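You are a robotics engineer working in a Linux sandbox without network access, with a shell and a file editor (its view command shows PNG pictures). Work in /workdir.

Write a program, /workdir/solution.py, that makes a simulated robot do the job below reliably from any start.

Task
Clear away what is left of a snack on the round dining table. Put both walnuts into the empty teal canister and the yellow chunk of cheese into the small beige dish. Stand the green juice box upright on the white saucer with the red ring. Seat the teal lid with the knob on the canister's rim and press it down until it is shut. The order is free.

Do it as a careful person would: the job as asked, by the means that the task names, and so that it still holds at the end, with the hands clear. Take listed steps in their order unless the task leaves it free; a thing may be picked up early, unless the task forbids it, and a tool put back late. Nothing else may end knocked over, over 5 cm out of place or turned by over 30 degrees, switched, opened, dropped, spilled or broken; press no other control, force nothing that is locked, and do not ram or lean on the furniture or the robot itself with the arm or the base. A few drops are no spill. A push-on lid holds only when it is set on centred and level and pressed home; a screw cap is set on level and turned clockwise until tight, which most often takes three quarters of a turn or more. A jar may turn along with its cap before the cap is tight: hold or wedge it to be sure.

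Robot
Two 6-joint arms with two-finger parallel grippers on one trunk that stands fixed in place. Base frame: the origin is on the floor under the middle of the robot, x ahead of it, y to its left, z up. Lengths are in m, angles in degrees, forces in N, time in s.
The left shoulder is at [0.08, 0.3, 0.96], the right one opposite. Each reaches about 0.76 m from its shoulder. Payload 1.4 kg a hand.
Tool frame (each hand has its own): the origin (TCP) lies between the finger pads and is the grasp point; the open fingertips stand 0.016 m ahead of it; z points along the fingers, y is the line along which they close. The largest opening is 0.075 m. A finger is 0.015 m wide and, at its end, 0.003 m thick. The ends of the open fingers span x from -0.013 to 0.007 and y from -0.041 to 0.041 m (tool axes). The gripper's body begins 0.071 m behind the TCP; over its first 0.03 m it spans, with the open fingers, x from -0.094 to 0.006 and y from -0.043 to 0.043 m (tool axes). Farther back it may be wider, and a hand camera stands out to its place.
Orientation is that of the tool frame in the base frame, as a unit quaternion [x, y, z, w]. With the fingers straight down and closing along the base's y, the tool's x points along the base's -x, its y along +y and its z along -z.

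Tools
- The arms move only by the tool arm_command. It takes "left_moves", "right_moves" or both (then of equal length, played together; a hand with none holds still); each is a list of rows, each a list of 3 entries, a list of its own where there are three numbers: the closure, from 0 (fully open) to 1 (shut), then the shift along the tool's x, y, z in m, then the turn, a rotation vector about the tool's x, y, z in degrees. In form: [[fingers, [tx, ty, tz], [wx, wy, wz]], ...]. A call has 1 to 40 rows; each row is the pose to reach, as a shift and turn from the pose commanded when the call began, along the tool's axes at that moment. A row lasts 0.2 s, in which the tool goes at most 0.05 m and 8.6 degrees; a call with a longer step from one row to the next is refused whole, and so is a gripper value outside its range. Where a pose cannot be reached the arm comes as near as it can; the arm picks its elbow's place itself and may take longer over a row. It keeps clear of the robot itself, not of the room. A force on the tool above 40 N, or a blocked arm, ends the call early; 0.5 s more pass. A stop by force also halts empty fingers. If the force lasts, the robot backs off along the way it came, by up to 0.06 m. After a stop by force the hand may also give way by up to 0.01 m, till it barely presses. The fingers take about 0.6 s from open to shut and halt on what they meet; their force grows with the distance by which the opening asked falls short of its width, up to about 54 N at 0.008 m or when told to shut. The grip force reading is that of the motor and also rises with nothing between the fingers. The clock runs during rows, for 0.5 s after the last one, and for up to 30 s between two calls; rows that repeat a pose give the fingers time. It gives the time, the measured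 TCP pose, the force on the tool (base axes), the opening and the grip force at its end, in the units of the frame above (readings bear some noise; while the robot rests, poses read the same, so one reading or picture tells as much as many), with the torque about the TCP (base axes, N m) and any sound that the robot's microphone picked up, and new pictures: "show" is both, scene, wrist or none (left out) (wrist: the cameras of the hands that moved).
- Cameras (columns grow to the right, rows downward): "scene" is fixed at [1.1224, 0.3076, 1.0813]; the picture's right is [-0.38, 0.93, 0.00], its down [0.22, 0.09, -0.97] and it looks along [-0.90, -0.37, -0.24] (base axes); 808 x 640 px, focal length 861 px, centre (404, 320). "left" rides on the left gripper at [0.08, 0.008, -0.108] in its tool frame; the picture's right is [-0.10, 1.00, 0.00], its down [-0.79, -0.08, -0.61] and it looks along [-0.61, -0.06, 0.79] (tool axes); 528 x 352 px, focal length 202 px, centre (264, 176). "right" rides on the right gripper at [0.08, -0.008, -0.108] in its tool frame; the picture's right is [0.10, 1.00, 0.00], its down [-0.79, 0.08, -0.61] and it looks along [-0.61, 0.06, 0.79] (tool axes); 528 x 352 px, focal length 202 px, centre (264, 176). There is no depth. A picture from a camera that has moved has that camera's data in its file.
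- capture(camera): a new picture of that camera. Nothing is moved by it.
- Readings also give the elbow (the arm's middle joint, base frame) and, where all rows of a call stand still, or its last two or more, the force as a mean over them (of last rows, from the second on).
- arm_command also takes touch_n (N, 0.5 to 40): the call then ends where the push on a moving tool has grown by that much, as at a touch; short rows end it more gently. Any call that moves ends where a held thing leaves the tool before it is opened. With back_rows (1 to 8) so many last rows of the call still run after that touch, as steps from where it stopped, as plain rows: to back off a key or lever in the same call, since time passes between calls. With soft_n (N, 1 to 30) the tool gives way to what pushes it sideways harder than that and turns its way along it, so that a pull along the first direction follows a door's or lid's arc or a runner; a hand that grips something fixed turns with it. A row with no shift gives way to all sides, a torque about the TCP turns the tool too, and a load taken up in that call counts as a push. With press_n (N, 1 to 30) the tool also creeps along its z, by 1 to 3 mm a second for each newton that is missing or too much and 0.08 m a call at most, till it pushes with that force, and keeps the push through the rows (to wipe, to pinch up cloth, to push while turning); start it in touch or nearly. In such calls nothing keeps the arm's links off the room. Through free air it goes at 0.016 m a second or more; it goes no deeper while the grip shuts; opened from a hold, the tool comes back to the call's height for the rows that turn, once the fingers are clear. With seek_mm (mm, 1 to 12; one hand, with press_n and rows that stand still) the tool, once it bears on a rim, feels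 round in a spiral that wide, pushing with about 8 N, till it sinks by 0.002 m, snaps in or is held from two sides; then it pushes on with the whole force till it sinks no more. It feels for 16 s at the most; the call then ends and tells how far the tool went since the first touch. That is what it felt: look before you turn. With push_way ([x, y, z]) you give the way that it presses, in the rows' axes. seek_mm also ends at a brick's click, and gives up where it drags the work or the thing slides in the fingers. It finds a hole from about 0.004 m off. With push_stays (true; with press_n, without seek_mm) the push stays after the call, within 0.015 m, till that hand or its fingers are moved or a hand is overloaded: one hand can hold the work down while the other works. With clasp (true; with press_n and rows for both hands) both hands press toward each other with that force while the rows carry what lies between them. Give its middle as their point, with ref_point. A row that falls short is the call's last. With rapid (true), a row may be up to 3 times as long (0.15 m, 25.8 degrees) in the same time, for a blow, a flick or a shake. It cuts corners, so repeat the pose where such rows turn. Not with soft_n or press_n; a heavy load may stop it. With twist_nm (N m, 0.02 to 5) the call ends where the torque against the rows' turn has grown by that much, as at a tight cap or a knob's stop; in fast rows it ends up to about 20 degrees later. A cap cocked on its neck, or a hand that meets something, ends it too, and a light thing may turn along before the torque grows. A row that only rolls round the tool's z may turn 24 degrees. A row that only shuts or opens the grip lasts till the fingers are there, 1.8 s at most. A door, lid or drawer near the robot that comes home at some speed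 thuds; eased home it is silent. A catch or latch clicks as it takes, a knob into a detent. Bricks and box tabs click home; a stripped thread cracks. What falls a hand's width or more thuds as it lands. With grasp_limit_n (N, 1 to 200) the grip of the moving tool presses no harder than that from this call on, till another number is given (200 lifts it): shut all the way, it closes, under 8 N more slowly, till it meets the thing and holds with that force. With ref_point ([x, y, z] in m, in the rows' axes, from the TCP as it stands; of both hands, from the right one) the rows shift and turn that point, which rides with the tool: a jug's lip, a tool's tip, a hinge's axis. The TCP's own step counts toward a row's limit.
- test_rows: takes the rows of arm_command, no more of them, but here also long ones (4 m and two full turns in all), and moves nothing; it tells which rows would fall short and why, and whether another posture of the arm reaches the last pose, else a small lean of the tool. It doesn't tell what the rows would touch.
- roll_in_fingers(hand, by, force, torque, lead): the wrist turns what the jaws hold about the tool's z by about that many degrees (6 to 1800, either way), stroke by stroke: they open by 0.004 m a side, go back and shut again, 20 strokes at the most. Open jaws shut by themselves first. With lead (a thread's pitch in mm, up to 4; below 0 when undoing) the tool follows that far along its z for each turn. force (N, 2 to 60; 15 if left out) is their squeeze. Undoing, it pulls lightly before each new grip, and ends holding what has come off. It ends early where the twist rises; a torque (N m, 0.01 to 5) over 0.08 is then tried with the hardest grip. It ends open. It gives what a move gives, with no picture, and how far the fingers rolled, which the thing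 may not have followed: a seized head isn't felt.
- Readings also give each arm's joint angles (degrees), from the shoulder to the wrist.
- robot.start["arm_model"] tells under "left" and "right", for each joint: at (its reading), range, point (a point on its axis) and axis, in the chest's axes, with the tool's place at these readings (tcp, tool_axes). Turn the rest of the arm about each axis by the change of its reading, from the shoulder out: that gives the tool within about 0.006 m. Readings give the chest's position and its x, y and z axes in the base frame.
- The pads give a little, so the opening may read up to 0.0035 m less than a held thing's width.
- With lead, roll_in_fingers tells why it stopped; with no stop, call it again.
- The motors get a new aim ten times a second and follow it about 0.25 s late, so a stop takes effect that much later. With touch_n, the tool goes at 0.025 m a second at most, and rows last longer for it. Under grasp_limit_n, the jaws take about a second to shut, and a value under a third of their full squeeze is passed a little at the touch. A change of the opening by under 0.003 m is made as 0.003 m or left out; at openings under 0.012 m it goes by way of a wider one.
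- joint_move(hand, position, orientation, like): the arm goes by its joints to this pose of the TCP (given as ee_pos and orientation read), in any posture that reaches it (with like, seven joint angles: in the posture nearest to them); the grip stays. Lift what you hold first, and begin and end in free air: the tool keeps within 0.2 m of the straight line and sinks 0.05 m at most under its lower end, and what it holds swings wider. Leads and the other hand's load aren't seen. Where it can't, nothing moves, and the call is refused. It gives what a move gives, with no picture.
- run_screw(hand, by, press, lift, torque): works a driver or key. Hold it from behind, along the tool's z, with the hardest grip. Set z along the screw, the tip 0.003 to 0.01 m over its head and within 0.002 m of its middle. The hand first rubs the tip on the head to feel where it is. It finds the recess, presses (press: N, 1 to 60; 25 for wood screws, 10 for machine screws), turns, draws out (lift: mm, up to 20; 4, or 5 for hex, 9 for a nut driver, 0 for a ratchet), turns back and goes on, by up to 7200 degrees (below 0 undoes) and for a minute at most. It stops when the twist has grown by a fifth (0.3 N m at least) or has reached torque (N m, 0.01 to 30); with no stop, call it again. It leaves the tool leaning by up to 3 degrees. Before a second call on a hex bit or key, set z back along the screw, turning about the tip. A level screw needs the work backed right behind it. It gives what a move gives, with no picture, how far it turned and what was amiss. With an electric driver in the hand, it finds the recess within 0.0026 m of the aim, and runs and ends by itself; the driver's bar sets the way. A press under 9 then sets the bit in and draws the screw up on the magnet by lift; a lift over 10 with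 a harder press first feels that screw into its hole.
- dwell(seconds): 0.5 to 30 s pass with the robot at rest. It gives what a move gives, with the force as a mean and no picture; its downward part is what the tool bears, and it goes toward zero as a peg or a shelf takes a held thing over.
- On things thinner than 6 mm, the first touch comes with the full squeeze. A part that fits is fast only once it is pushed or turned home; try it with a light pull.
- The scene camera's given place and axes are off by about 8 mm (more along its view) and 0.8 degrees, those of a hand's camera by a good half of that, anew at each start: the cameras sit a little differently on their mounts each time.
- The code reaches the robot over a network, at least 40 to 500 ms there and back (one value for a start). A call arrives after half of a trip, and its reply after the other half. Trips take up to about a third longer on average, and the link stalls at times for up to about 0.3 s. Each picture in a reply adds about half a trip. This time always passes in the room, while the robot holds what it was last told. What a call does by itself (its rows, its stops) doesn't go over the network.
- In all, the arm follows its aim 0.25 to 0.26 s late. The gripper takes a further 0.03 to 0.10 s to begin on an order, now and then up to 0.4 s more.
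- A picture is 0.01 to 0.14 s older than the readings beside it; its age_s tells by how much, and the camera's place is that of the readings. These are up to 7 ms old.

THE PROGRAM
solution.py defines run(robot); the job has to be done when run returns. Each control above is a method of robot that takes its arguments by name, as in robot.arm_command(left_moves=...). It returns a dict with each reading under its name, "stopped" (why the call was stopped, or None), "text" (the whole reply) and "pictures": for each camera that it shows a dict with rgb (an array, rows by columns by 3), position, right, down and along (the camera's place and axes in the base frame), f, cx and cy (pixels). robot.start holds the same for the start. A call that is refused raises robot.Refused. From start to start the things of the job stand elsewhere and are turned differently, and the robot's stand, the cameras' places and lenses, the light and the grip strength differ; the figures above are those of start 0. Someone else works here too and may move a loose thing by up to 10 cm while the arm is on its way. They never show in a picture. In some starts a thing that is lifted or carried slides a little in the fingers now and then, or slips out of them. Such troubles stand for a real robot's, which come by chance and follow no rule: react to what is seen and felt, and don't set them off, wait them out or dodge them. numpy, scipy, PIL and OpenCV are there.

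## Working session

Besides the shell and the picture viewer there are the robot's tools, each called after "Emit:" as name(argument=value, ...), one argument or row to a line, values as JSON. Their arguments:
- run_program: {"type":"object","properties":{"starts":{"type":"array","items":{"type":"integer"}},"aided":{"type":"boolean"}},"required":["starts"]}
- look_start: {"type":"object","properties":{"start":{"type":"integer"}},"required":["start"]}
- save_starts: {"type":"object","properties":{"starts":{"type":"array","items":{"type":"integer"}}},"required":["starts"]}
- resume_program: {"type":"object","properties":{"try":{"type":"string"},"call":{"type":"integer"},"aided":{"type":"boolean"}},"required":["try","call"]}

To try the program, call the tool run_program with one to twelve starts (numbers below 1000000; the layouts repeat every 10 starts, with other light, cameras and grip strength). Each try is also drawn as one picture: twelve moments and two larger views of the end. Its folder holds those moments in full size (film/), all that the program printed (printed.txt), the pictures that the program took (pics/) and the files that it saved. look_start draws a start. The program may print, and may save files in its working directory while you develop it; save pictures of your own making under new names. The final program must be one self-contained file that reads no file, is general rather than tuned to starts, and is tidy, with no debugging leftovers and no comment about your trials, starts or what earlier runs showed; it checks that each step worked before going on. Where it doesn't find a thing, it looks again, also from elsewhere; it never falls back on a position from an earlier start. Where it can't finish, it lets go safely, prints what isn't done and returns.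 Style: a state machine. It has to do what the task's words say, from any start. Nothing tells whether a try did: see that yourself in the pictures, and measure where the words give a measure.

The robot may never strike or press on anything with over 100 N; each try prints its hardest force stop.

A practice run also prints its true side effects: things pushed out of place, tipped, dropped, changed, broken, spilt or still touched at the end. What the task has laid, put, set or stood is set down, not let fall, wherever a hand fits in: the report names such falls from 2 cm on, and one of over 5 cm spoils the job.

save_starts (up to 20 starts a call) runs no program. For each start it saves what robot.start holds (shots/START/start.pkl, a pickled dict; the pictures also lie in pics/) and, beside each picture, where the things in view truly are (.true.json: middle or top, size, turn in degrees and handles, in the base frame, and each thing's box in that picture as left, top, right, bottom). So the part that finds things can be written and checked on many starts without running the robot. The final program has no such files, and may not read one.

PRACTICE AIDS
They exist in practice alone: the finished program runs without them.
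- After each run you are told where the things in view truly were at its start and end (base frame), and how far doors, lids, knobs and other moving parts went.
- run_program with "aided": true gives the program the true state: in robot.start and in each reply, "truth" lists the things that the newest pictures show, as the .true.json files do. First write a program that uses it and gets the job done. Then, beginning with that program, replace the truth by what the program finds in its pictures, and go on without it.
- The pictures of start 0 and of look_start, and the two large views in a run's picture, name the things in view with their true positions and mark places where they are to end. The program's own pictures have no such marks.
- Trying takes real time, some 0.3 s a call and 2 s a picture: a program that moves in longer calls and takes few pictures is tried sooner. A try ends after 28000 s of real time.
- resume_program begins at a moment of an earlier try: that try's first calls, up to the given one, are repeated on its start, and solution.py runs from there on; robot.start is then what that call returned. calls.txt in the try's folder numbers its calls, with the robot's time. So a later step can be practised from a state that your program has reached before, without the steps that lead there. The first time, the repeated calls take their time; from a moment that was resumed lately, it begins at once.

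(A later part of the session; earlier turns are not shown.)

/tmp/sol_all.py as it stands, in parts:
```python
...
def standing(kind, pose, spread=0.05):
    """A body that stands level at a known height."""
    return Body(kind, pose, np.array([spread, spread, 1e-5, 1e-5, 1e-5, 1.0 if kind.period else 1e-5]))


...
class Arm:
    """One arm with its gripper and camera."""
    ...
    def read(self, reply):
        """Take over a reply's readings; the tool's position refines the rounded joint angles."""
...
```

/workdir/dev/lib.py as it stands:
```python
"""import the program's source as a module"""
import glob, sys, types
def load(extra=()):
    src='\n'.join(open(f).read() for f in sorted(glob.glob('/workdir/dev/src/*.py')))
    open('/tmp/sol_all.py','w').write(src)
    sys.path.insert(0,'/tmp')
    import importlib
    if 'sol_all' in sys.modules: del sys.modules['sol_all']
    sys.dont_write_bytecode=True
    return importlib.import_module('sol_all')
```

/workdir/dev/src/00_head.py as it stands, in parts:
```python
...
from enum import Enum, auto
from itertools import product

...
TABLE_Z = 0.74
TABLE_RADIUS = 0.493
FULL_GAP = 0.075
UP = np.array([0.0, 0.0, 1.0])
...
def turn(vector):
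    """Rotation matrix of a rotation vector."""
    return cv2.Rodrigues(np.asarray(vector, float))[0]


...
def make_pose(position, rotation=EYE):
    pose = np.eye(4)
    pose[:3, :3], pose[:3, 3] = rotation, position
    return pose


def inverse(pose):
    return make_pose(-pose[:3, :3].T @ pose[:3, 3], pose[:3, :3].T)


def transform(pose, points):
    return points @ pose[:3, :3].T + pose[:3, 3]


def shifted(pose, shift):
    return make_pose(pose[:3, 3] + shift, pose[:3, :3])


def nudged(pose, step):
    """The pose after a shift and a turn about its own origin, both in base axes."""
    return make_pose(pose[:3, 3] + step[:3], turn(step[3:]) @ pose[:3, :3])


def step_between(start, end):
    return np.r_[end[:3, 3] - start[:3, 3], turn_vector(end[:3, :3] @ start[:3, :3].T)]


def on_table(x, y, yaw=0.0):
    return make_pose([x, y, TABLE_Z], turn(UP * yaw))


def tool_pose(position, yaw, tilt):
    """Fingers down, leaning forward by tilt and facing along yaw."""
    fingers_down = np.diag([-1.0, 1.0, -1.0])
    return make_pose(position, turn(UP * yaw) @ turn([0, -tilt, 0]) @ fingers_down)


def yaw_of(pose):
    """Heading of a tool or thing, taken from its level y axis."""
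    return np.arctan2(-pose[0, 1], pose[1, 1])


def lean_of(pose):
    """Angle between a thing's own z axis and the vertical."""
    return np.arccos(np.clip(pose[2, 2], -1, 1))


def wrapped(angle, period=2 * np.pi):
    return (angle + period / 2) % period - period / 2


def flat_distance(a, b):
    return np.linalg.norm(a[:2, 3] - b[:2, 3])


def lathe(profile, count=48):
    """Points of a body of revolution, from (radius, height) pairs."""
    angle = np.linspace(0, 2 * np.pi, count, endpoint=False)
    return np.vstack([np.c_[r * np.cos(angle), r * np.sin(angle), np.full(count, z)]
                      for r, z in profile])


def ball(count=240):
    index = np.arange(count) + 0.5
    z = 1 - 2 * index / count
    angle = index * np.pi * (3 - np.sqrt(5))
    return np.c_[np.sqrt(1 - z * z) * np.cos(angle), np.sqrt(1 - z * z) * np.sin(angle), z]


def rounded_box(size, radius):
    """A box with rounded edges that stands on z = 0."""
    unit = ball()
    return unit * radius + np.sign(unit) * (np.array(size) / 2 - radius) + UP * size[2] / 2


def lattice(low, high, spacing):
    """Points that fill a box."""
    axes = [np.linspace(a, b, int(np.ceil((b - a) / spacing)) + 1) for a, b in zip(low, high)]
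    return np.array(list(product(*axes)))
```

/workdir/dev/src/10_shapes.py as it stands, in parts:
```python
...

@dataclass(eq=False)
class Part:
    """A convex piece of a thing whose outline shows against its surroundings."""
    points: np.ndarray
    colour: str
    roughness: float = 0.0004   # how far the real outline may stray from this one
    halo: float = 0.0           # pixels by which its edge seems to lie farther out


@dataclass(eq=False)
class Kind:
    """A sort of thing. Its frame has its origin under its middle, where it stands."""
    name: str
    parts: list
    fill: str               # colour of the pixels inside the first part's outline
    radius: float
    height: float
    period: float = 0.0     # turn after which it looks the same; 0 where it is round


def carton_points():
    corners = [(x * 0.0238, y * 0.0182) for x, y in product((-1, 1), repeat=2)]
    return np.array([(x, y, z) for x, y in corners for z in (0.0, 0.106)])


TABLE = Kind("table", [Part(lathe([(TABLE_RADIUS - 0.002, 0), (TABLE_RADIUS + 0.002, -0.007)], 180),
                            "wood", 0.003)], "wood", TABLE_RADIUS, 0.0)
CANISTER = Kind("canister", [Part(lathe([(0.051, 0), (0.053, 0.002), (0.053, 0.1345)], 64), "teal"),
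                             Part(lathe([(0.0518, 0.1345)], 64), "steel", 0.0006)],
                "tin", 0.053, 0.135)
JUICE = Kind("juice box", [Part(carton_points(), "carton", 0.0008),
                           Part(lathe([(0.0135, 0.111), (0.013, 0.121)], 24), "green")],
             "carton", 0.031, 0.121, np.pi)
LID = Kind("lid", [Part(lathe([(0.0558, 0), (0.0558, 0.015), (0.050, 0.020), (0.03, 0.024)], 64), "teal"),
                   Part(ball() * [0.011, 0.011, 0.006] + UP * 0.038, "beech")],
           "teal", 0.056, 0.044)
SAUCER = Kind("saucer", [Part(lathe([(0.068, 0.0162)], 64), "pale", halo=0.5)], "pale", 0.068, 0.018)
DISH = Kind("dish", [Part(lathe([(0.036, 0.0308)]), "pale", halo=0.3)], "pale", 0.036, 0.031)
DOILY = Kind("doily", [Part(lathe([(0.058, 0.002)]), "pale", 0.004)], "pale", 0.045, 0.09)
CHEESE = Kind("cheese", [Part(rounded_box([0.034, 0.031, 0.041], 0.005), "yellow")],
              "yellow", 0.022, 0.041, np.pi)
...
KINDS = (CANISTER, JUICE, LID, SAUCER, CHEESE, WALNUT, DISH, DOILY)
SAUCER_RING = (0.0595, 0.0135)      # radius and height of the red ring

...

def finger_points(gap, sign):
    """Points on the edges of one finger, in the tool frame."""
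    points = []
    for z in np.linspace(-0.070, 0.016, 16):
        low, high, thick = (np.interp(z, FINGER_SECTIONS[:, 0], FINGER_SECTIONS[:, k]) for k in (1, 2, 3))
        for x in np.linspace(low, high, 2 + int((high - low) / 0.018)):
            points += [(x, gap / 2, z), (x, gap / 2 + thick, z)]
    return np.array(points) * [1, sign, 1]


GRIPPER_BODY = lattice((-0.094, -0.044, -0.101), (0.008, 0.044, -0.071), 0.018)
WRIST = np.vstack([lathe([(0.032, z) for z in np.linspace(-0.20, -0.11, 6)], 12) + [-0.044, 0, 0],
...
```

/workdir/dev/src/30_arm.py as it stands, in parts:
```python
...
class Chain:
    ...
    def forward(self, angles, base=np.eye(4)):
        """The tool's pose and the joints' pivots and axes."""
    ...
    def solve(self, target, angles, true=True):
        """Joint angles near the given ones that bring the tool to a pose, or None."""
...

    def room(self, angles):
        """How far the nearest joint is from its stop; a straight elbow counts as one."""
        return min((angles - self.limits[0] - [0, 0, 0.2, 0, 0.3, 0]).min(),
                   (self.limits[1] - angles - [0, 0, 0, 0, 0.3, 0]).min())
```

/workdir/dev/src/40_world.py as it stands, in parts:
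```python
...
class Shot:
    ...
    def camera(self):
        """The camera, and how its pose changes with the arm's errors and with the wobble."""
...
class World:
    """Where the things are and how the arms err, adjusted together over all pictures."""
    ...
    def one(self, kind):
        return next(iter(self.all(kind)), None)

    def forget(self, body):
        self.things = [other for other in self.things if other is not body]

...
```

```bash
cd /workdir; df -h . | tail -1; python - <<'EOF'
import re
p='dev/src/10_shapes.py'; s=open(p).read()
a=s.index('@dataclass(eq=False)\nclass Kind'); b=s.index('SAUCER_RING =')
s=s[:a]+'''@dataclass(eq=False)
class Kind:
    """A sort of thing. Its frame has its origin under its middle, where it stands."""
    name: str
    parts: list
    fill: str               # colour of the pixels inside the first part's outline
    solids: list            # upright prisms round it: half length, half width, rounding, height
    period: float = 0.0     # turn after which it looks the same; 0 where it is round
    floor: float = None     # height at which it bears what is put in or on it
    grip: tuple = None      # where the fingers take it, and its widths along x and y there
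    squeeze: float = 0.0

    @property
    def radius(self):
        return max(np.hypot(a, b) + rounding for a, b, rounding, _ in self.solids)

    @property
    def height(self):
        return max(solid[3] for solid in self.solids)

    def points(self):
        return np.vstack([part.points for part in self.parts])


def carton_points():
    corners = [(x * 0.0238, y * 0.0182) for x, y in product((-1, 1), repeat=2)]
    return np.array([(x, y, z) for x, y in corners for z in (0.0, 0.106)])


TABLE = Kind("table", [Part(lathe([(TABLE_RADIUS - 0.002, 0), (TABLE_RADIUS + 0.002, -0.007)], 180),
                            "wood", 0.003)], "wood", [(0, 0, TABLE_RADIUS, 0)])
CANISTER = Kind("canister", [Part(lathe([(0.051, 0), (0.053, 0.002), (0.053, 0.1345)], 64), "teal"),
                             Part(lathe([(0.0518, 0.1345)], 64), "steel", 0.0006)],
                "tin", [(0, 0, 0.053, 0.135)])
SAUCER = Kind("saucer", [Part(lathe([(0.068, 0.0162)], 64), "pale", halo=0.5)],
              "pale", [(0, 0, 0.068, 0.018)], floor=0.005)
DISH = Kind("dish", [Part(lathe([(0.036, 0.0308)]), "pale", halo=0.3)],
            "pale", [(0, 0, 0.036, 0.031)], floor=0.005)
# The glass ornaments hardly show, so each doily stands for what is on it.
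DOILY = Kind("doily", [Part(lathe([(0.058, 0.002)]), "pale", 0.004)], "pale", [(0, 0, 0.055, 0.09)])
JUICE = Kind("juice box", [Part(carton_points(), "carton", 0.0008),
                           Part(lathe([(0.0135, 0.111), (0.013, 0.121)], 24), "green")],
             "carton", [(0.024, 0.019, 0, 0.11), (0, 0, 0.014, 0.121)], np.pi,
             grip=((0, 0, 0.086), 0.048, 0.037), squeeze=12)
LID = Kind("lid", [Part(lathe([(0.0558, 0), (0.0558, 0.015), (0.050, 0.020), (0.03, 0.024)], 64), "teal"),
                   Part(ball() * [0.011, 0.011, 0.006] + UP * 0.038, "beech")],
           "teal", [(0, 0, 0.056, 0.025), (0, 0, 0.011, 0.044)],
           grip=((0, 0, 0.045), 0.022, 0.022), squeeze=40)
CHEESE = Kind("cheese", [Part(rounded_box([0.034, 0.031, 0.041], 0.005), "yellow")],
              "yellow", [(0.013, 0.011, 0.004, 0.041)], np.pi,
              grip=((0, 0, 0.031), 0.034, 0.030), squeeze=4)
WALNUT = Kind("walnut", [Part(ball() * [0.0193, 0.0155, 0.0148] + UP * 0.0148, "nut", 0.0008)],
              "nut", [(0.004, 0, 0.016, 0.029)], np.pi,
              grip=((0, 0, 0.0205), 0.039, 0.031), squeeze=20)
KINDS = (CANISTER, JUICE, LID, SAUCER, CHEESE, WALNUT, DISH, DOILY)
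DESTINATIONS = {WALNUT: CANISTER, CHEESE: DISH, JUICE: SAUCER, LID: CANISTER}
LID_SEAT = 0.123                    # height of the shut lid's lower edge
'''+s[b:]
a=s.index('GRIPPER_BODY =')
s=s[:a]+'''def balls(points, radius):
    return np.c_[points, np.full(len(points), radius)]


# The rest of the hand as balls (x, y, z, radius): body, wrist, the camera's stalk and the camera.
HAND_BALLS = np.vstack([balls(lattice((-0.084, -0.034, -0.095), (-0.002, 0.034, -0.081), 0.018), 0.012),
                        balls(lattice((-0.044, 0, -0.17), (-0.044, 0, -0.12), 0.02), 0.035),
                        balls(lattice((0.0, 0, -0.113), (0.07, 0, -0.113), 0.015), 0.013),
                        balls([(0.086, 0, -0.114)], 0.026)])
'''
s=s.replace('def finger_points(gap, sign):','@cache\ndef finger_points(gap, sign):')
open(p,'w').write(s)
p='dev/src/00_head.py'; s=open(p).read()
s=s.replace('from itertools import product','from functools import cache\nfrom itertools import pairwise, product')
s=s.replace('''def lathe(''','''def line(start, end, pace):
    """Poses from one to another, easing in and out, at most a pace or 6 degrees apart."""
    step = step_between(start, end)
    count = 1 + int(1.6 * max(np.linalg.norm(step[:3]) / pace, np.linalg.norm(step[3:]) / np.radians(6), 1))
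    return [nudged(start, step * (1 - np.cos(np.pi * k / count)) / 2) for k in range(1, count + 1)]


def lathe(''',1)
open(p,'w').write(s)
EOF
cat > dev/src/50_plan.py <<'EOF'
# ---------------------------------------------------------------- planning

WANTED_CLEARANCE = 0.03
LEAST_CLEARANCE = 0.005
LEAST_ROOM = 0.06
TILTS = np.radians([0, 10, 18, 25, 32, 39, 45])
YAWS = np.radians(np.arange(-180, 180, 15))


@dataclass
class Load:
    """A thing in the fingers, with its pose in the tool frame."""
    kind: Kind
    grip: np.ndarray
    width: float


@dataclass
class Approach:
    """The last stretch to a place where the fingers shut or open."""
    hover: np.ndarray
    goal: np.ndarray
    angles: np.ndarray      # the arm's posture at the hover pose
    gap: float
    cost: float


@dataclass
class Plan:
    arm: Arm
    thing: Body
    pick: Approach
    cost: float
    stopover: Body = None   # a free place on the table, where no arm reaches the destination in one go


class Obstacles:
    """The things on the table, as prisms to keep clear of."""

    def __init__(self, bodies):
        self.prisms = np.array([(*body.pose[:3, 3], yaw_of(body.pose), *solid)
                                for body in bodies for solid in body.kind.solids]).reshape(-1, 8)

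    def distance(self, points, radii=0.0):
        x, y, z, yaw, length, width, rounding, height = self.prisms.T[..., None]
        dx, dy = points[:, 0] - x, points[:, 1] - y
        along = np.abs(dx * np.cos(yaw) + dy * np.sin(yaw)) - length
        across = np.abs(dy * np.cos(yaw) - dx * np.sin(yaw)) - width
        aside = np.hypot(np.maximum(along, 0), np.maximum(across, 0)) - rounding
        above = points[:, 2] - z - height
        outside = np.hypot(np.maximum(aside, 0), np.maximum(above, 0))
        return (outside + np.minimum(np.maximum(aside, above), 0) - radii).min(initial=1.0)


def distance_within(vessel, points):
    """How far points that reach into a round vessel stay from its wall and rim."""
    inward = vessel.kind.radius - 0.002 - np.linalg.norm(points[:, :2] - vessel.pose[:2, 3], axis=1)
    above = points[:, 2] - vessel.pose[2, 3] - vessel.kind.height
    return np.where(above > 0, np.hypot(above, np.maximum(inward, 0)), inward).min()


def both_fingers(gap):
    return np.vstack([finger_points(round(gap, 3), sign) for sign in (1, -1)])


class Planner:
    """Chooses arms, grips and routes that are in reach and keep clear of all things."""

    def __init__(self, world):
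        self.world = world

    def others(self, *left_out):
        return Obstacles([body for body in self.world.things if body not in left_out])

    def clearance(self, arm, tool, angles, gap, obstacles, load=None, vessel=None):
        """Least distance of arm, hand and load from the obstacles; fingers may enter the vessel."""
        pivots = arm.chain.forward(angles)[1]
        links = np.vstack([np.linspace(a, b, 6) for a, b in pairwise(pivots[2:])])
        bulk = np.vstack([transform(tool, HAND_BALLS[:, :3]), links])
        radii = np.r_[HAND_BALLS[:, 3], np.full(len(links), 0.045)]
        fingers = transform(tool, both_fingers(gap))
        distances = [obstacles.distance(bulk, radii), obstacles.distance(fingers),
                     (bulk[:, 2] - radii).min() - TABLE_Z]
        if load:
            points = load.kind.points()
            distances.append(obstacles.distance(transform(tool @ load.grip, points[::1 + len(points) // 100])))
        if vessel:
            distances += [Obstacles([vessel]).distance(bulk, radii), 2 * distance_within(vessel, fingers)]
        return min(distances)

    def approach(self, arm, hover, goal, gap, obstacles, load=None, vessel=None):
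        """The approach from hover to goal, or None where it is out of reach or too tight."""
        angles, room, clearance = arm.chain.guess(goal), np.inf, WANTED_CLEARANCE
        for share in np.linspace(0, 1, 4):
            tool = nudged(goal, share * step_between(goal, hover))
            angles = arm.chain.solve(tool, angles)
            if angles is None:
                return None
            room = min(room, arm.chain.room(angles))
            clearance = min(clearance, self.clearance(arm, tool, angles, gap, obstacles, load, vessel))
            if room < LEAST_ROOM or clearance < LEAST_CLEARANCE:
                return None
        cost = 0.02 / clearance + 0.12 / min(room, 0.6) + 0.15 * (angles[5] ** 2 + (angles[4] - np.pi / 2) ** 2)
        return Approach(hover, goal, angles, gap, cost)

    @staticmethod
    def grips(thing):
        """Headings of the hand that suit a thing, each with the width gripped and a cost."""
        _, along_x, along_y = thing.kind.grip
        if thing.kind is LID:
            return [(yaw, along_y, 0.0) for yaw in YAWS]
        turns = YAWS if thing.kind is WALNUT else YAWS[::6]
        return [(yaw_of(thing.pose) + yaw, np.hypot(along_x * np.sin(yaw), along_y * np.cos(yaw)),
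                 0.4 * np.sin(yaw) ** 2 + 0.4 * np.sin(2 * yaw) ** 2) for yaw in turns]

    def picks(self, arm, thing):
        """Ways for an arm to take a thing, each with the load that it gives, best first."""
        obstacles = self.others(thing, *self.world.bearers(thing))
        point = transform(thing.pose, np.array(thing.kind.grip[0]))
        bearing = np.arctan2(*(point - arm.chain.pivots[0])[1::-1])
        rise = thing.pose[2, 3] + thing.kind.height + 0.035 - point[2]
        found = []
        for (yaw, width, cost), tilt in product(self.grips(thing), TILTS):
            if abs(wrapped(yaw - bearing)) > np.radians(110):
                continue
            goal, gap = tool_pose(point, yaw, tilt), min(width + 0.028, FULL_GAP)
            for back in (0.0, 0.03):
                hover = shifted(goal, UP * rise - back * turn(UP * yaw)[:, 0])
                pick = self.approach(arm, hover, goal, gap, obstacles)
                if pick:
                    pick.cost += cost + 2 * (tilt - 0.25) ** 2 + 3 * back
                    found.append((pick, Load(thing.kind, inverse(goal) @ thing.pose, width)))
        return sorted(found, key=lambda entry: entry[0].cost)

    @staticmethod
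    def release_poses(load, destination):
        """Hover and goal poses of the tool that put a load at its destination, each with a cost."""
        middle, rim = destination.pose[:3, 3], destination.kind.height
        if load.kind is WALNUT and destination.kind is CANISTER:
            for yaw, tilt, depth in product(YAWS, TILTS[2:6], (0.03, 0.02)):
                goal = tool_pose(middle + UP * (rim - depth), yaw, tilt)
                yield shifted(goal, UP * (depth + 0.04)), goal, 30 * (0.03 - depth)
            return
        height = LID_SEAT if destination.kind is CANISTER else destination.kind.floor
        for yaw in YAWS:
            goal = on_table(*middle[:2], yaw) @ make_pose(UP * height) @ inverse(load.grip)
            yield shifted(goal, UP * (rim - height + 0.018)), goal, 0.0

    def placings(self, arm, load, destination, moved=None):
        """Ways for an arm to put down a load, best first."""
        obstacles = self.others(moved, destination)
        bearing = np.arctan2(*(destination.pose[:3, 3] - arm.chain.pivots[0])[1::-1])
        vessel = destination if destination.kind in (CANISTER, DISH) and load.kind is not LID else None
        found = []
        for hover, goal, cost in self.release_poses(load, destination):
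            if abs(wrapped(yaw_of(goal) - bearing)) < np.radians(100):
                place = self.approach(arm, hover, goal, load.width + 0.008, obstacles, load, vessel)
                if place:
                    place.cost += cost
                    found.append(place)
        return sorted(found, key=lambda place: place.cost)

    def plan(self, thing, destination):
        """The best way to bring a thing to a destination with one grip, or None."""
        best = None
        for arm in self.world.arms:
            placings = {}
            for pick, load in self.picks(arm, thing):
                if best and pick.cost + 0.8 > best.cost:
                    break
                tilt = 0 if destination.kind is CANISTER and thing.kind is WALNUT else round(lean_of(pick.goal), 2)
                if tilt not in placings:
                    placings[tilt] = self.placings(arm, load, destination, thing)
                for place in placings[tilt][:2]:
                    if best and pick.cost + place.cost >= best.cost:
                        break
                    lifted = shifted(pick.hover, pick.goal[:3, 3] - pick.hover[:3, 3] + UP * LIFT)
                    if self.route(arm, lifted, pick.angles, place.hover, load.width, load, [thing]):
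                        best = Plan(arm, thing, pick, pick.cost + place.cost)
        return best

    def route(self, arm, start, angles, end, gap, load=None, left_out=()):
        """Waypoints from one pose to another, as low as the things in between allow, or None."""
        obstacles = self.others(*left_out)
        best, best_margin = None, -np.inf
        end_angles = arm.chain.solve(end, arm.chain.guess(end))
        if end_angles is None:
            return None
        ends = [(tool[:3, 3], self.clearance(arm, tool, posture, gap, obstacles, load))
                for tool, posture in ((start, angles), (end, end_angles))]

        def margin(waypoints):
            """By how much the clearance at worst falls short of what is wanted there."""
            posture, worst = angles, 0.0
            for a, b in pairwise(waypoints):
                step = step_between(a, b)
                count = 1 + int(max(np.linalg.norm(step[:3]) / 0.02, np.linalg.norm(step[3:]) / 0.15))
                for k in range(1, count + 1):
                    tool = nudged(a, step * k / count)
                    posture = arm.chain.solve(tool, posture)
                    if posture is None or arm.chain.room(posture) < min(0.0, arm.chain.room(angles)):
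                        return -np.inf
                    clearance = self.clearance(arm, tool, posture, gap, obstacles, load)
                    wanted = min(WANTED_CLEARANCE, *(there + 0.2 * np.linalg.norm(tool[:3, 3] - place) - 0.002
                                                     for place, there in ends))
                    worst = min(worst, clearance - wanted)
                    if worst <= best_margin or clearance < min(LEAST_CLEARANCE, wanted):
                        return -np.inf
            return worst

        def raised(pose, height, back):
            inward = (arm.chain.pivots[0] - pose[:3, 3]) * [1, 1, 0]
            return shifted(pose, UP * max(0.0, height - pose[2, 3]) + back * inward / np.linalg.norm(inward))

        lowest = min(start[2, 3], end[2, 3]) if load else TABLE_Z + 0.18
        for height in np.arange(lowest, TABLE_Z + 0.28, 0.025):
            for first, last in ((0, 0), (0.05, 0), (0, 0.05), (0.05, 0.05), (0.11, 0.11)):
                waypoints = [start, raised(start, height, first), raised(end, height, last), end]
                worst = margin(waypoints)
                if worst > best_margin:
                    best, best_margin = waypoints, worst
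                if best_margin >= 0:
                    return best
        return best
EOF
sed -i 's/^LEAST_ROOM = 0.06/LEAST_ROOM = 0.06\nLIFT = 0.03/' dev/src/50_plan.py
python - <<'EOF'
p='/workdir/dev/src/30_arm.py'; s=open(p).read()
s=s.replace('''    def room(self''','''    def guess(self, target):
        """A posture to start from when solving for a pose that is far from the present one."""
        bearing = np.arctan2(*(target[:3, 3] - self.pivots[0])[1::-1])
        return np.clip([-bearing, 0.8, 1.4, 0.6, np.pi / 2, wrapped(yaw_of(target) - bearing)], *self.limits)

    def room(self''')
open(p,'w').write(s)
p='/workdir/dev/src/40_world.py'; s=open(p).read()
s=s.replace('''    def forget(self''','''    def bearers(self, thing):
        """The saucer or dish that a thing is on or in, if any."""
        return [body for body in self.things if body.kind.floor and body is not thing
                and flat_distance(body.pose, thing.pose) < 0.8 * body.kind.radius]

    def forget(self''')
open(p,'w').write(s)
EOF
cat > dev/layouts.py <<'EOF'
import json,glob,numpy as np
def layout(n):
    T={}
    for k in range(n,80,10):
      for f in glob.glob(f'/workdir/shots/{k}/pics/*.true.json'):
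        d=json.load(open(f)); d=d if isinstance(d,list) else d.get('things',d)
        for t in d:
            if t['size'][0]>.029 and not any(o['name']==t['name'] and np.linalg.norm(np.subtract(o['centre'],t['centre']))<.02 for o in T.values()): T[len(T)]=t
    return list(T.values())
EOF
cat > dev/t_plan.py <<'EOF'
import sys, pickle, time; sys.path.insert(0,'/workdir/dev')
import numpy as np
from lib import load
from layouts import layout
S=load(); globals().update({k:v for k,v in vars(S).items() if not k.startswith('__')})
np.set_printoptions(precision=2,suppress=True,linewidth=160)
K={'walnut':WALNUT,'canister':CANISTER,'cheese chunk':CHEESE,'nut dish':DISH,'juice box':JUICE,'saucer':SAUCER,'lid':LID,'starched lace doily':DOILY}
class R: pass
def make(n):
    r=R(); r.start=pickle.load(open(f'shots/{n}/start.pkl','rb'))
    arms=[Arm(r,s) for s in ('left','right')]; w=World(arms)
    w.things=[standing(K[t['name']],on_table(*t['centre'][:2],np.radians(t['yaw']))) for t in layout(n) if t['name'] in K]
    lid=w.one(LID); w.table=standing(TABLE,on_table(*lid.pose[:2,3]+[.174,-.37]))
    return w
if __name__=='__main__':
  for n in map(int,sys.argv[1:]):
    w=make(n); P=Planner(w)
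    for b in w.things:
        if b.kind in DESTINATIONS:
            t=time.time(); d=w.one(DESTINATIONS[b.kind]); p=P.plan(b,d); t=time.time()-t
            if p is None: print(n,b.kind.name,b.pose[:2,3],'NONE',f'{t:.1f}s',[len(P.picks(a,b)) for a in w.arms]); continue
            ld=Load(b.kind,inverse(p.pick.goal)@b.pose,p.pick.gap-.028); pl=P.placings(p.arm,ld,d,b)[0]
            print(n,f'{b.kind.name:10s}',b.pose[:2,3],p.arm.side,f'pick yaw {np.degrees(yaw_of(p.pick.goal)):.0f} tilt {180-np.degrees(lean_of(p.pick.goal)):.0f} room {p.arm.chain.room(p.pick.angles):.2f} c {p.pick.cost:.2f} | place yaw {np.degrees(yaw_of(pl.goal)):.0f} tilt {180-np.degrees(lean_of(pl.goal)):.0f} z {pl.goal[2,3]:.3f} room {p.arm.chain.room(pl.angles):.2f} c {pl.cost:.2f}  {t:.1f}s')
EOF
export OMP_NUM_THREADS=1; (python dev/t_plan.py 0 1 2 3 4 > /tmp/a.txt 2>&1 &  sleep 2; python dev/t_plan.py 5 6 7 8 9 > /tmp/b.txt 2>&1; wait); cat /tmp/a.txt /tmp/b.txt
```

```text
/dev/vda        252G  2.0G   80G   3% /
0 walnut     [0.42 0.07] left pick yaw 55 tilt 39 room 0.34 c 3.46 | place yaw -15 tilt 18 z 0.855 room 0.63 c 1.37  2.5s
0 walnut     [ 0.63 -0.09] right pick yaw 11 tilt 32 room 0.41 c 1.63 | place yaw 45 tilt 39 z 0.855 room 0.22 c 4.26  2.0s
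0 cheese     [ 0.5  -0.25] right pick yaw -5 tilt 0 room 0.43 c 1.75 | place yaw 0 tilt 0 z 0.776 room 0.65 c 1.76  0.7s
0 juice box  [ 0.39 -0.2 ] right pick yaw -15 tilt 10 room 0.64 c 0.92 | place yaw 45 tilt 10 z 0.831 room 0.68 c 0.87  0.7s
0 lid        [0.59 0.25] left pick yaw -15 tilt 18 room 0.59 c 0.88 | place yaw -15 tilt 18 z 0.908 room 0.55 c 0.89  1.7s
1 walnut     [0.38 0.12] left pick yaw 51 tilt 10 room 0.70 c 1.16 | place yaw -15 tilt 25 z 0.855 room 0.58 c 1.32  3.9s
1 walnut     [0.6  0.03] left pick yaw 6 tilt 32 room 0.65 c 2.55 | place yaw -15 tilt 25 z 0.855 room 0.58 c 1.46  2.2s
1 cheese     [ 0.47 -0.38] right pick yaw -25 tilt 18 room 1.02 c 1.28 | place yaw -0 tilt 18 z 0.776 room 1.01 c 1.67  1.0s
1 juice box  [ 0.41 -0.15] left pick yaw -50 tilt 25 room 0.61 c 1.05 | place yaw -45 tilt 25 z 0.831 room 0.80 c 0.87  0.6s
1 lid        [0.63 0.28] left pick yaw -15 tilt 25 room 0.55 c 0.96 | place yaw -15 tilt 25 z 0.908 room 0.47 c 0.92  1.8s
2 walnut     [0.41 0.11] left pick yaw -31 tilt 32 room 0.90 c 1.85 | place yaw -30 tilt 25 z 0.855 room 0.60 c 1.46  3.3s
2 walnut     [ 0.53 -0.15] right pick yaw 79 tilt 18 room 0.63 c 1.15 | place yaw 30 tilt 32 z 0.855 room 0.49 c 1.68  3.3s
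2 cheese     [ 0.55 -0.29] right pick yaw -48 tilt 18 room 0.66 c 1.23 | place yaw -15 tilt 18 z 0.776 room 1.09 c 1.44  0.9s
2 juice box  [ 0.4  -0.21] right pick yaw 35 tilt 18 room 0.82 c 0.89 | place yaw 45 tilt 18 z 0.831 room 0.84 c 0.87  0.8s
2 lid        [0.63 0.21] left pick yaw -15 tilt 25 room 0.47 c 1.00 | place yaw -30 tilt 25 z 0.908 room 0.49 c 0.91  1.7s
3 walnut     [0.35 0.15] left pick yaw -96 tilt 0 room 0.84 c 1.86 | place yaw -15 tilt 18 z 0.855 room 0.69 c 1.22  2.8s
3 walnut     [0.64 0.03] left pick yaw -20 tilt 39 room 0.32 c 1.84 | place yaw -15 tilt 18 z 0.855 room 0.69 c 1.37  2.0s
3 cheese     [ 0.41 -0.35] right pick yaw 77 tilt 18 room 0.55 c 1.25 | place yaw 30 tilt 18 z 0.776 room 0.82 c 1.44  1.2s
3 juice box  [ 0.43 -0.21] right pick yaw 61 tilt 18 room 0.69 c 0.98 | place yaw 45 tilt 18 z 0.831 room 0.72 c 0.87  0.8s
3 lid        [0.59 0.32] left pick yaw -15 tilt 18 room 0.61 c 0.89 | place yaw -15 tilt 18 z 0.908 room 0.61 c 0.87  1.9s
4 walnut     [0.38 0.1 ] left pick yaw 32 tilt 45 room 0.48 c 3.02 | place yaw -15 tilt 18 z 0.855 room 0.67 c 1.37  2.7s
4 walnut     [ 0.58 -0.11] right pick yaw 57 tilt 18 room 0.29 c 2.46 | place yaw 45 tilt 39 z 0.855 room 0.31 c 2.64  2.8s
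4 cheese [ 0.52 -0.21] NONE 0.2s [0, 0]
4 juice box  [ 0.49 -0.15] right pick yaw -35 tilt 18 room 0.48 c 1.07 | place yaw 30 tilt 18 z 0.831 room 0.86 c 0.87  0.7s
4 lid        [0.59 0.25] left pick yaw -30 tilt 18 room 0.56 c 0.92 | place yaw -15 tilt 18 z 0.908 room 0.59 c 0.87  1.8s
5 walnut     [0.45 0.23] left pick yaw 30 tilt 10 room 0.84 c 1.88 | place yaw -15 tilt 18 z 0.855 room 0.46 c 1.30  2.6s
5 walnut     [ 0.56 -0.08] right pick yaw -7 tilt 25 room 0.77 c 0.99 | place yaw 45 tilt 39 z 0.855 room 0.28 c 2.55  3.5s
5 cheese     [ 0.39 -0.24] right pick yaw -50 tilt 45 room 0.49 c 2.23 | place yaw -15 tilt 45 z 0.776 room 0.49 c 1.53  0.6s
5 juice box  [ 0.49 -0.25] right pick yaw -27 tilt 18 room 0.65 c 0.93 | place yaw 30 tilt 18 z 0.831 room 0.84 c 0.87  0.6s
5 lid        [0.59 0.25] left pick yaw -0 tilt 25 room 0.90 c 0.94 | place yaw -15 tilt 25 z 0.908 room 0.62 c 0.87  2.2s
6 walnut     [0.33 0.15] left pick yaw 37 tilt 45 room 0.46 c 3.41 | place yaw -15 tilt 18 z 0.855 room 0.76 c 1.22  2.7s
6 walnut     [ 0.54 -0.09] left pick yaw -34 tilt 32 room 0.73 c 1.45 | place yaw -15 tilt 18 z 0.855 room 0.76 c 1.22  3.2s
6 cheese     [ 0.39 -0.3 ] right pick yaw 49 tilt 18 room 0.94 c 0.99 | place yaw 15 tilt 18 z 0.776 room 1.07 c 1.44  1.1s
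6 juice box  [ 0.32 -0.11] left pick yaw -31 tilt 18 room 0.54 c 0.93 | place yaw -45 tilt 18 z 0.831 room 0.88 c 0.87  0.6s
6 lid        [0.56 0.28] left pick yaw -30 tilt 18 room 0.74 c 0.91 | place yaw -15 tilt 18 z 0.908 room 0.67 c 0.87  2.2s
7 walnut     [0.4 0.1] left pick yaw -83 tilt 0 room 0.68 c 2.12 | place yaw -15 tilt 18 z 0.855 room 0.64 c 1.22  2.7s
7 walnut     [0.52 0.02] left pick yaw -35 tilt 18 room 0.60 c 1.29 | place yaw -15 tilt 18 z 0.855 room 0.64 c 1.37  2.9s
7 cheese     [ 0.49 -0.41] right pick yaw 37 tilt 18 room 0.80 c 1.02 | place yaw 30 tilt 18 z 0.776 room 0.76 c 1.46  0.9s
7 juice box  [ 0.46 -0.3 ] right pick yaw -79 tilt 10 room 0.44 c 1.23 | place yaw 45 tilt 10 z 0.831 room 0.68 c 0.87  0.5s
7 lid        [0.59 0.25] left pick yaw -45 tilt 25 room 0.73 c 1.24 | place yaw -15 tilt 25 z 0.908 room 0.76 c 0.87  3.7s
8 walnut     [0.33 0.05] left pick yaw 36 tilt 10 room 0.72 c 1.15 | place yaw -15 tilt 18 z 0.855 room 0.66 c 1.21  4.0s
8 walnut     [0.6  0.06] left pick yaw 3 tilt 32 room 0.60 c 1.74 | place yaw -15 tilt 18 z 0.855 room 0.66 c 1.27  2.2s
8 cheese     [ 0.39 -0.33] right pick yaw -32 tilt 18 room 0.91 c 0.91 | place yaw 15 tilt 18 z 0.776 room 0.70 c 1.44  1.1s
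8 juice box  [ 0.46 -0.22] right pick yaw -6 tilt 18 room 0.74 c 0.89 | place yaw 30 tilt 18 z 0.831 room 0.86 c 0.87  0.6s
8 lid        [0.59 0.25] left pick yaw -15 tilt 18 room 0.59 c 0.88 | place yaw -15 tilt 18 z 0.908 room 0.57 c 0.88  1.8s
9 walnut     [0.41 0.07] left pick yaw -13 tilt 32 room 1.02 c 1.42 | place yaw -30 tilt 25 z 0.855 room 0.54 c 1.36  3.1s
9 walnut     [ 0.57 -0.1 ] right pick yaw 15 tilt 18 room 0.48 c 1.53 | place yaw 30 tilt 32 z 0.855 room 0.38 c 1.92  2.6s
9 cheese     [ 0.55 -0.27] right pick yaw -84 tilt 0 room 0.34 c 1.45 | place yaw 0 tilt 0 z 0.776 room 0.70 c 1.76  0.7s
9 juice box  [ 0.46 -0.22] right pick yaw 90 tilt 18 room 0.44 c 1.25 | place yaw 45 tilt 18 z 0.831 room 0.81 c 0.87  0.8s
9 lid        [0.63 0.21] left pick yaw -15 tilt 32 room 0.83 c 1.06 | place yaw -30 tilt 32 z 0.908 room 0.73 c 0.87  2.3s
```

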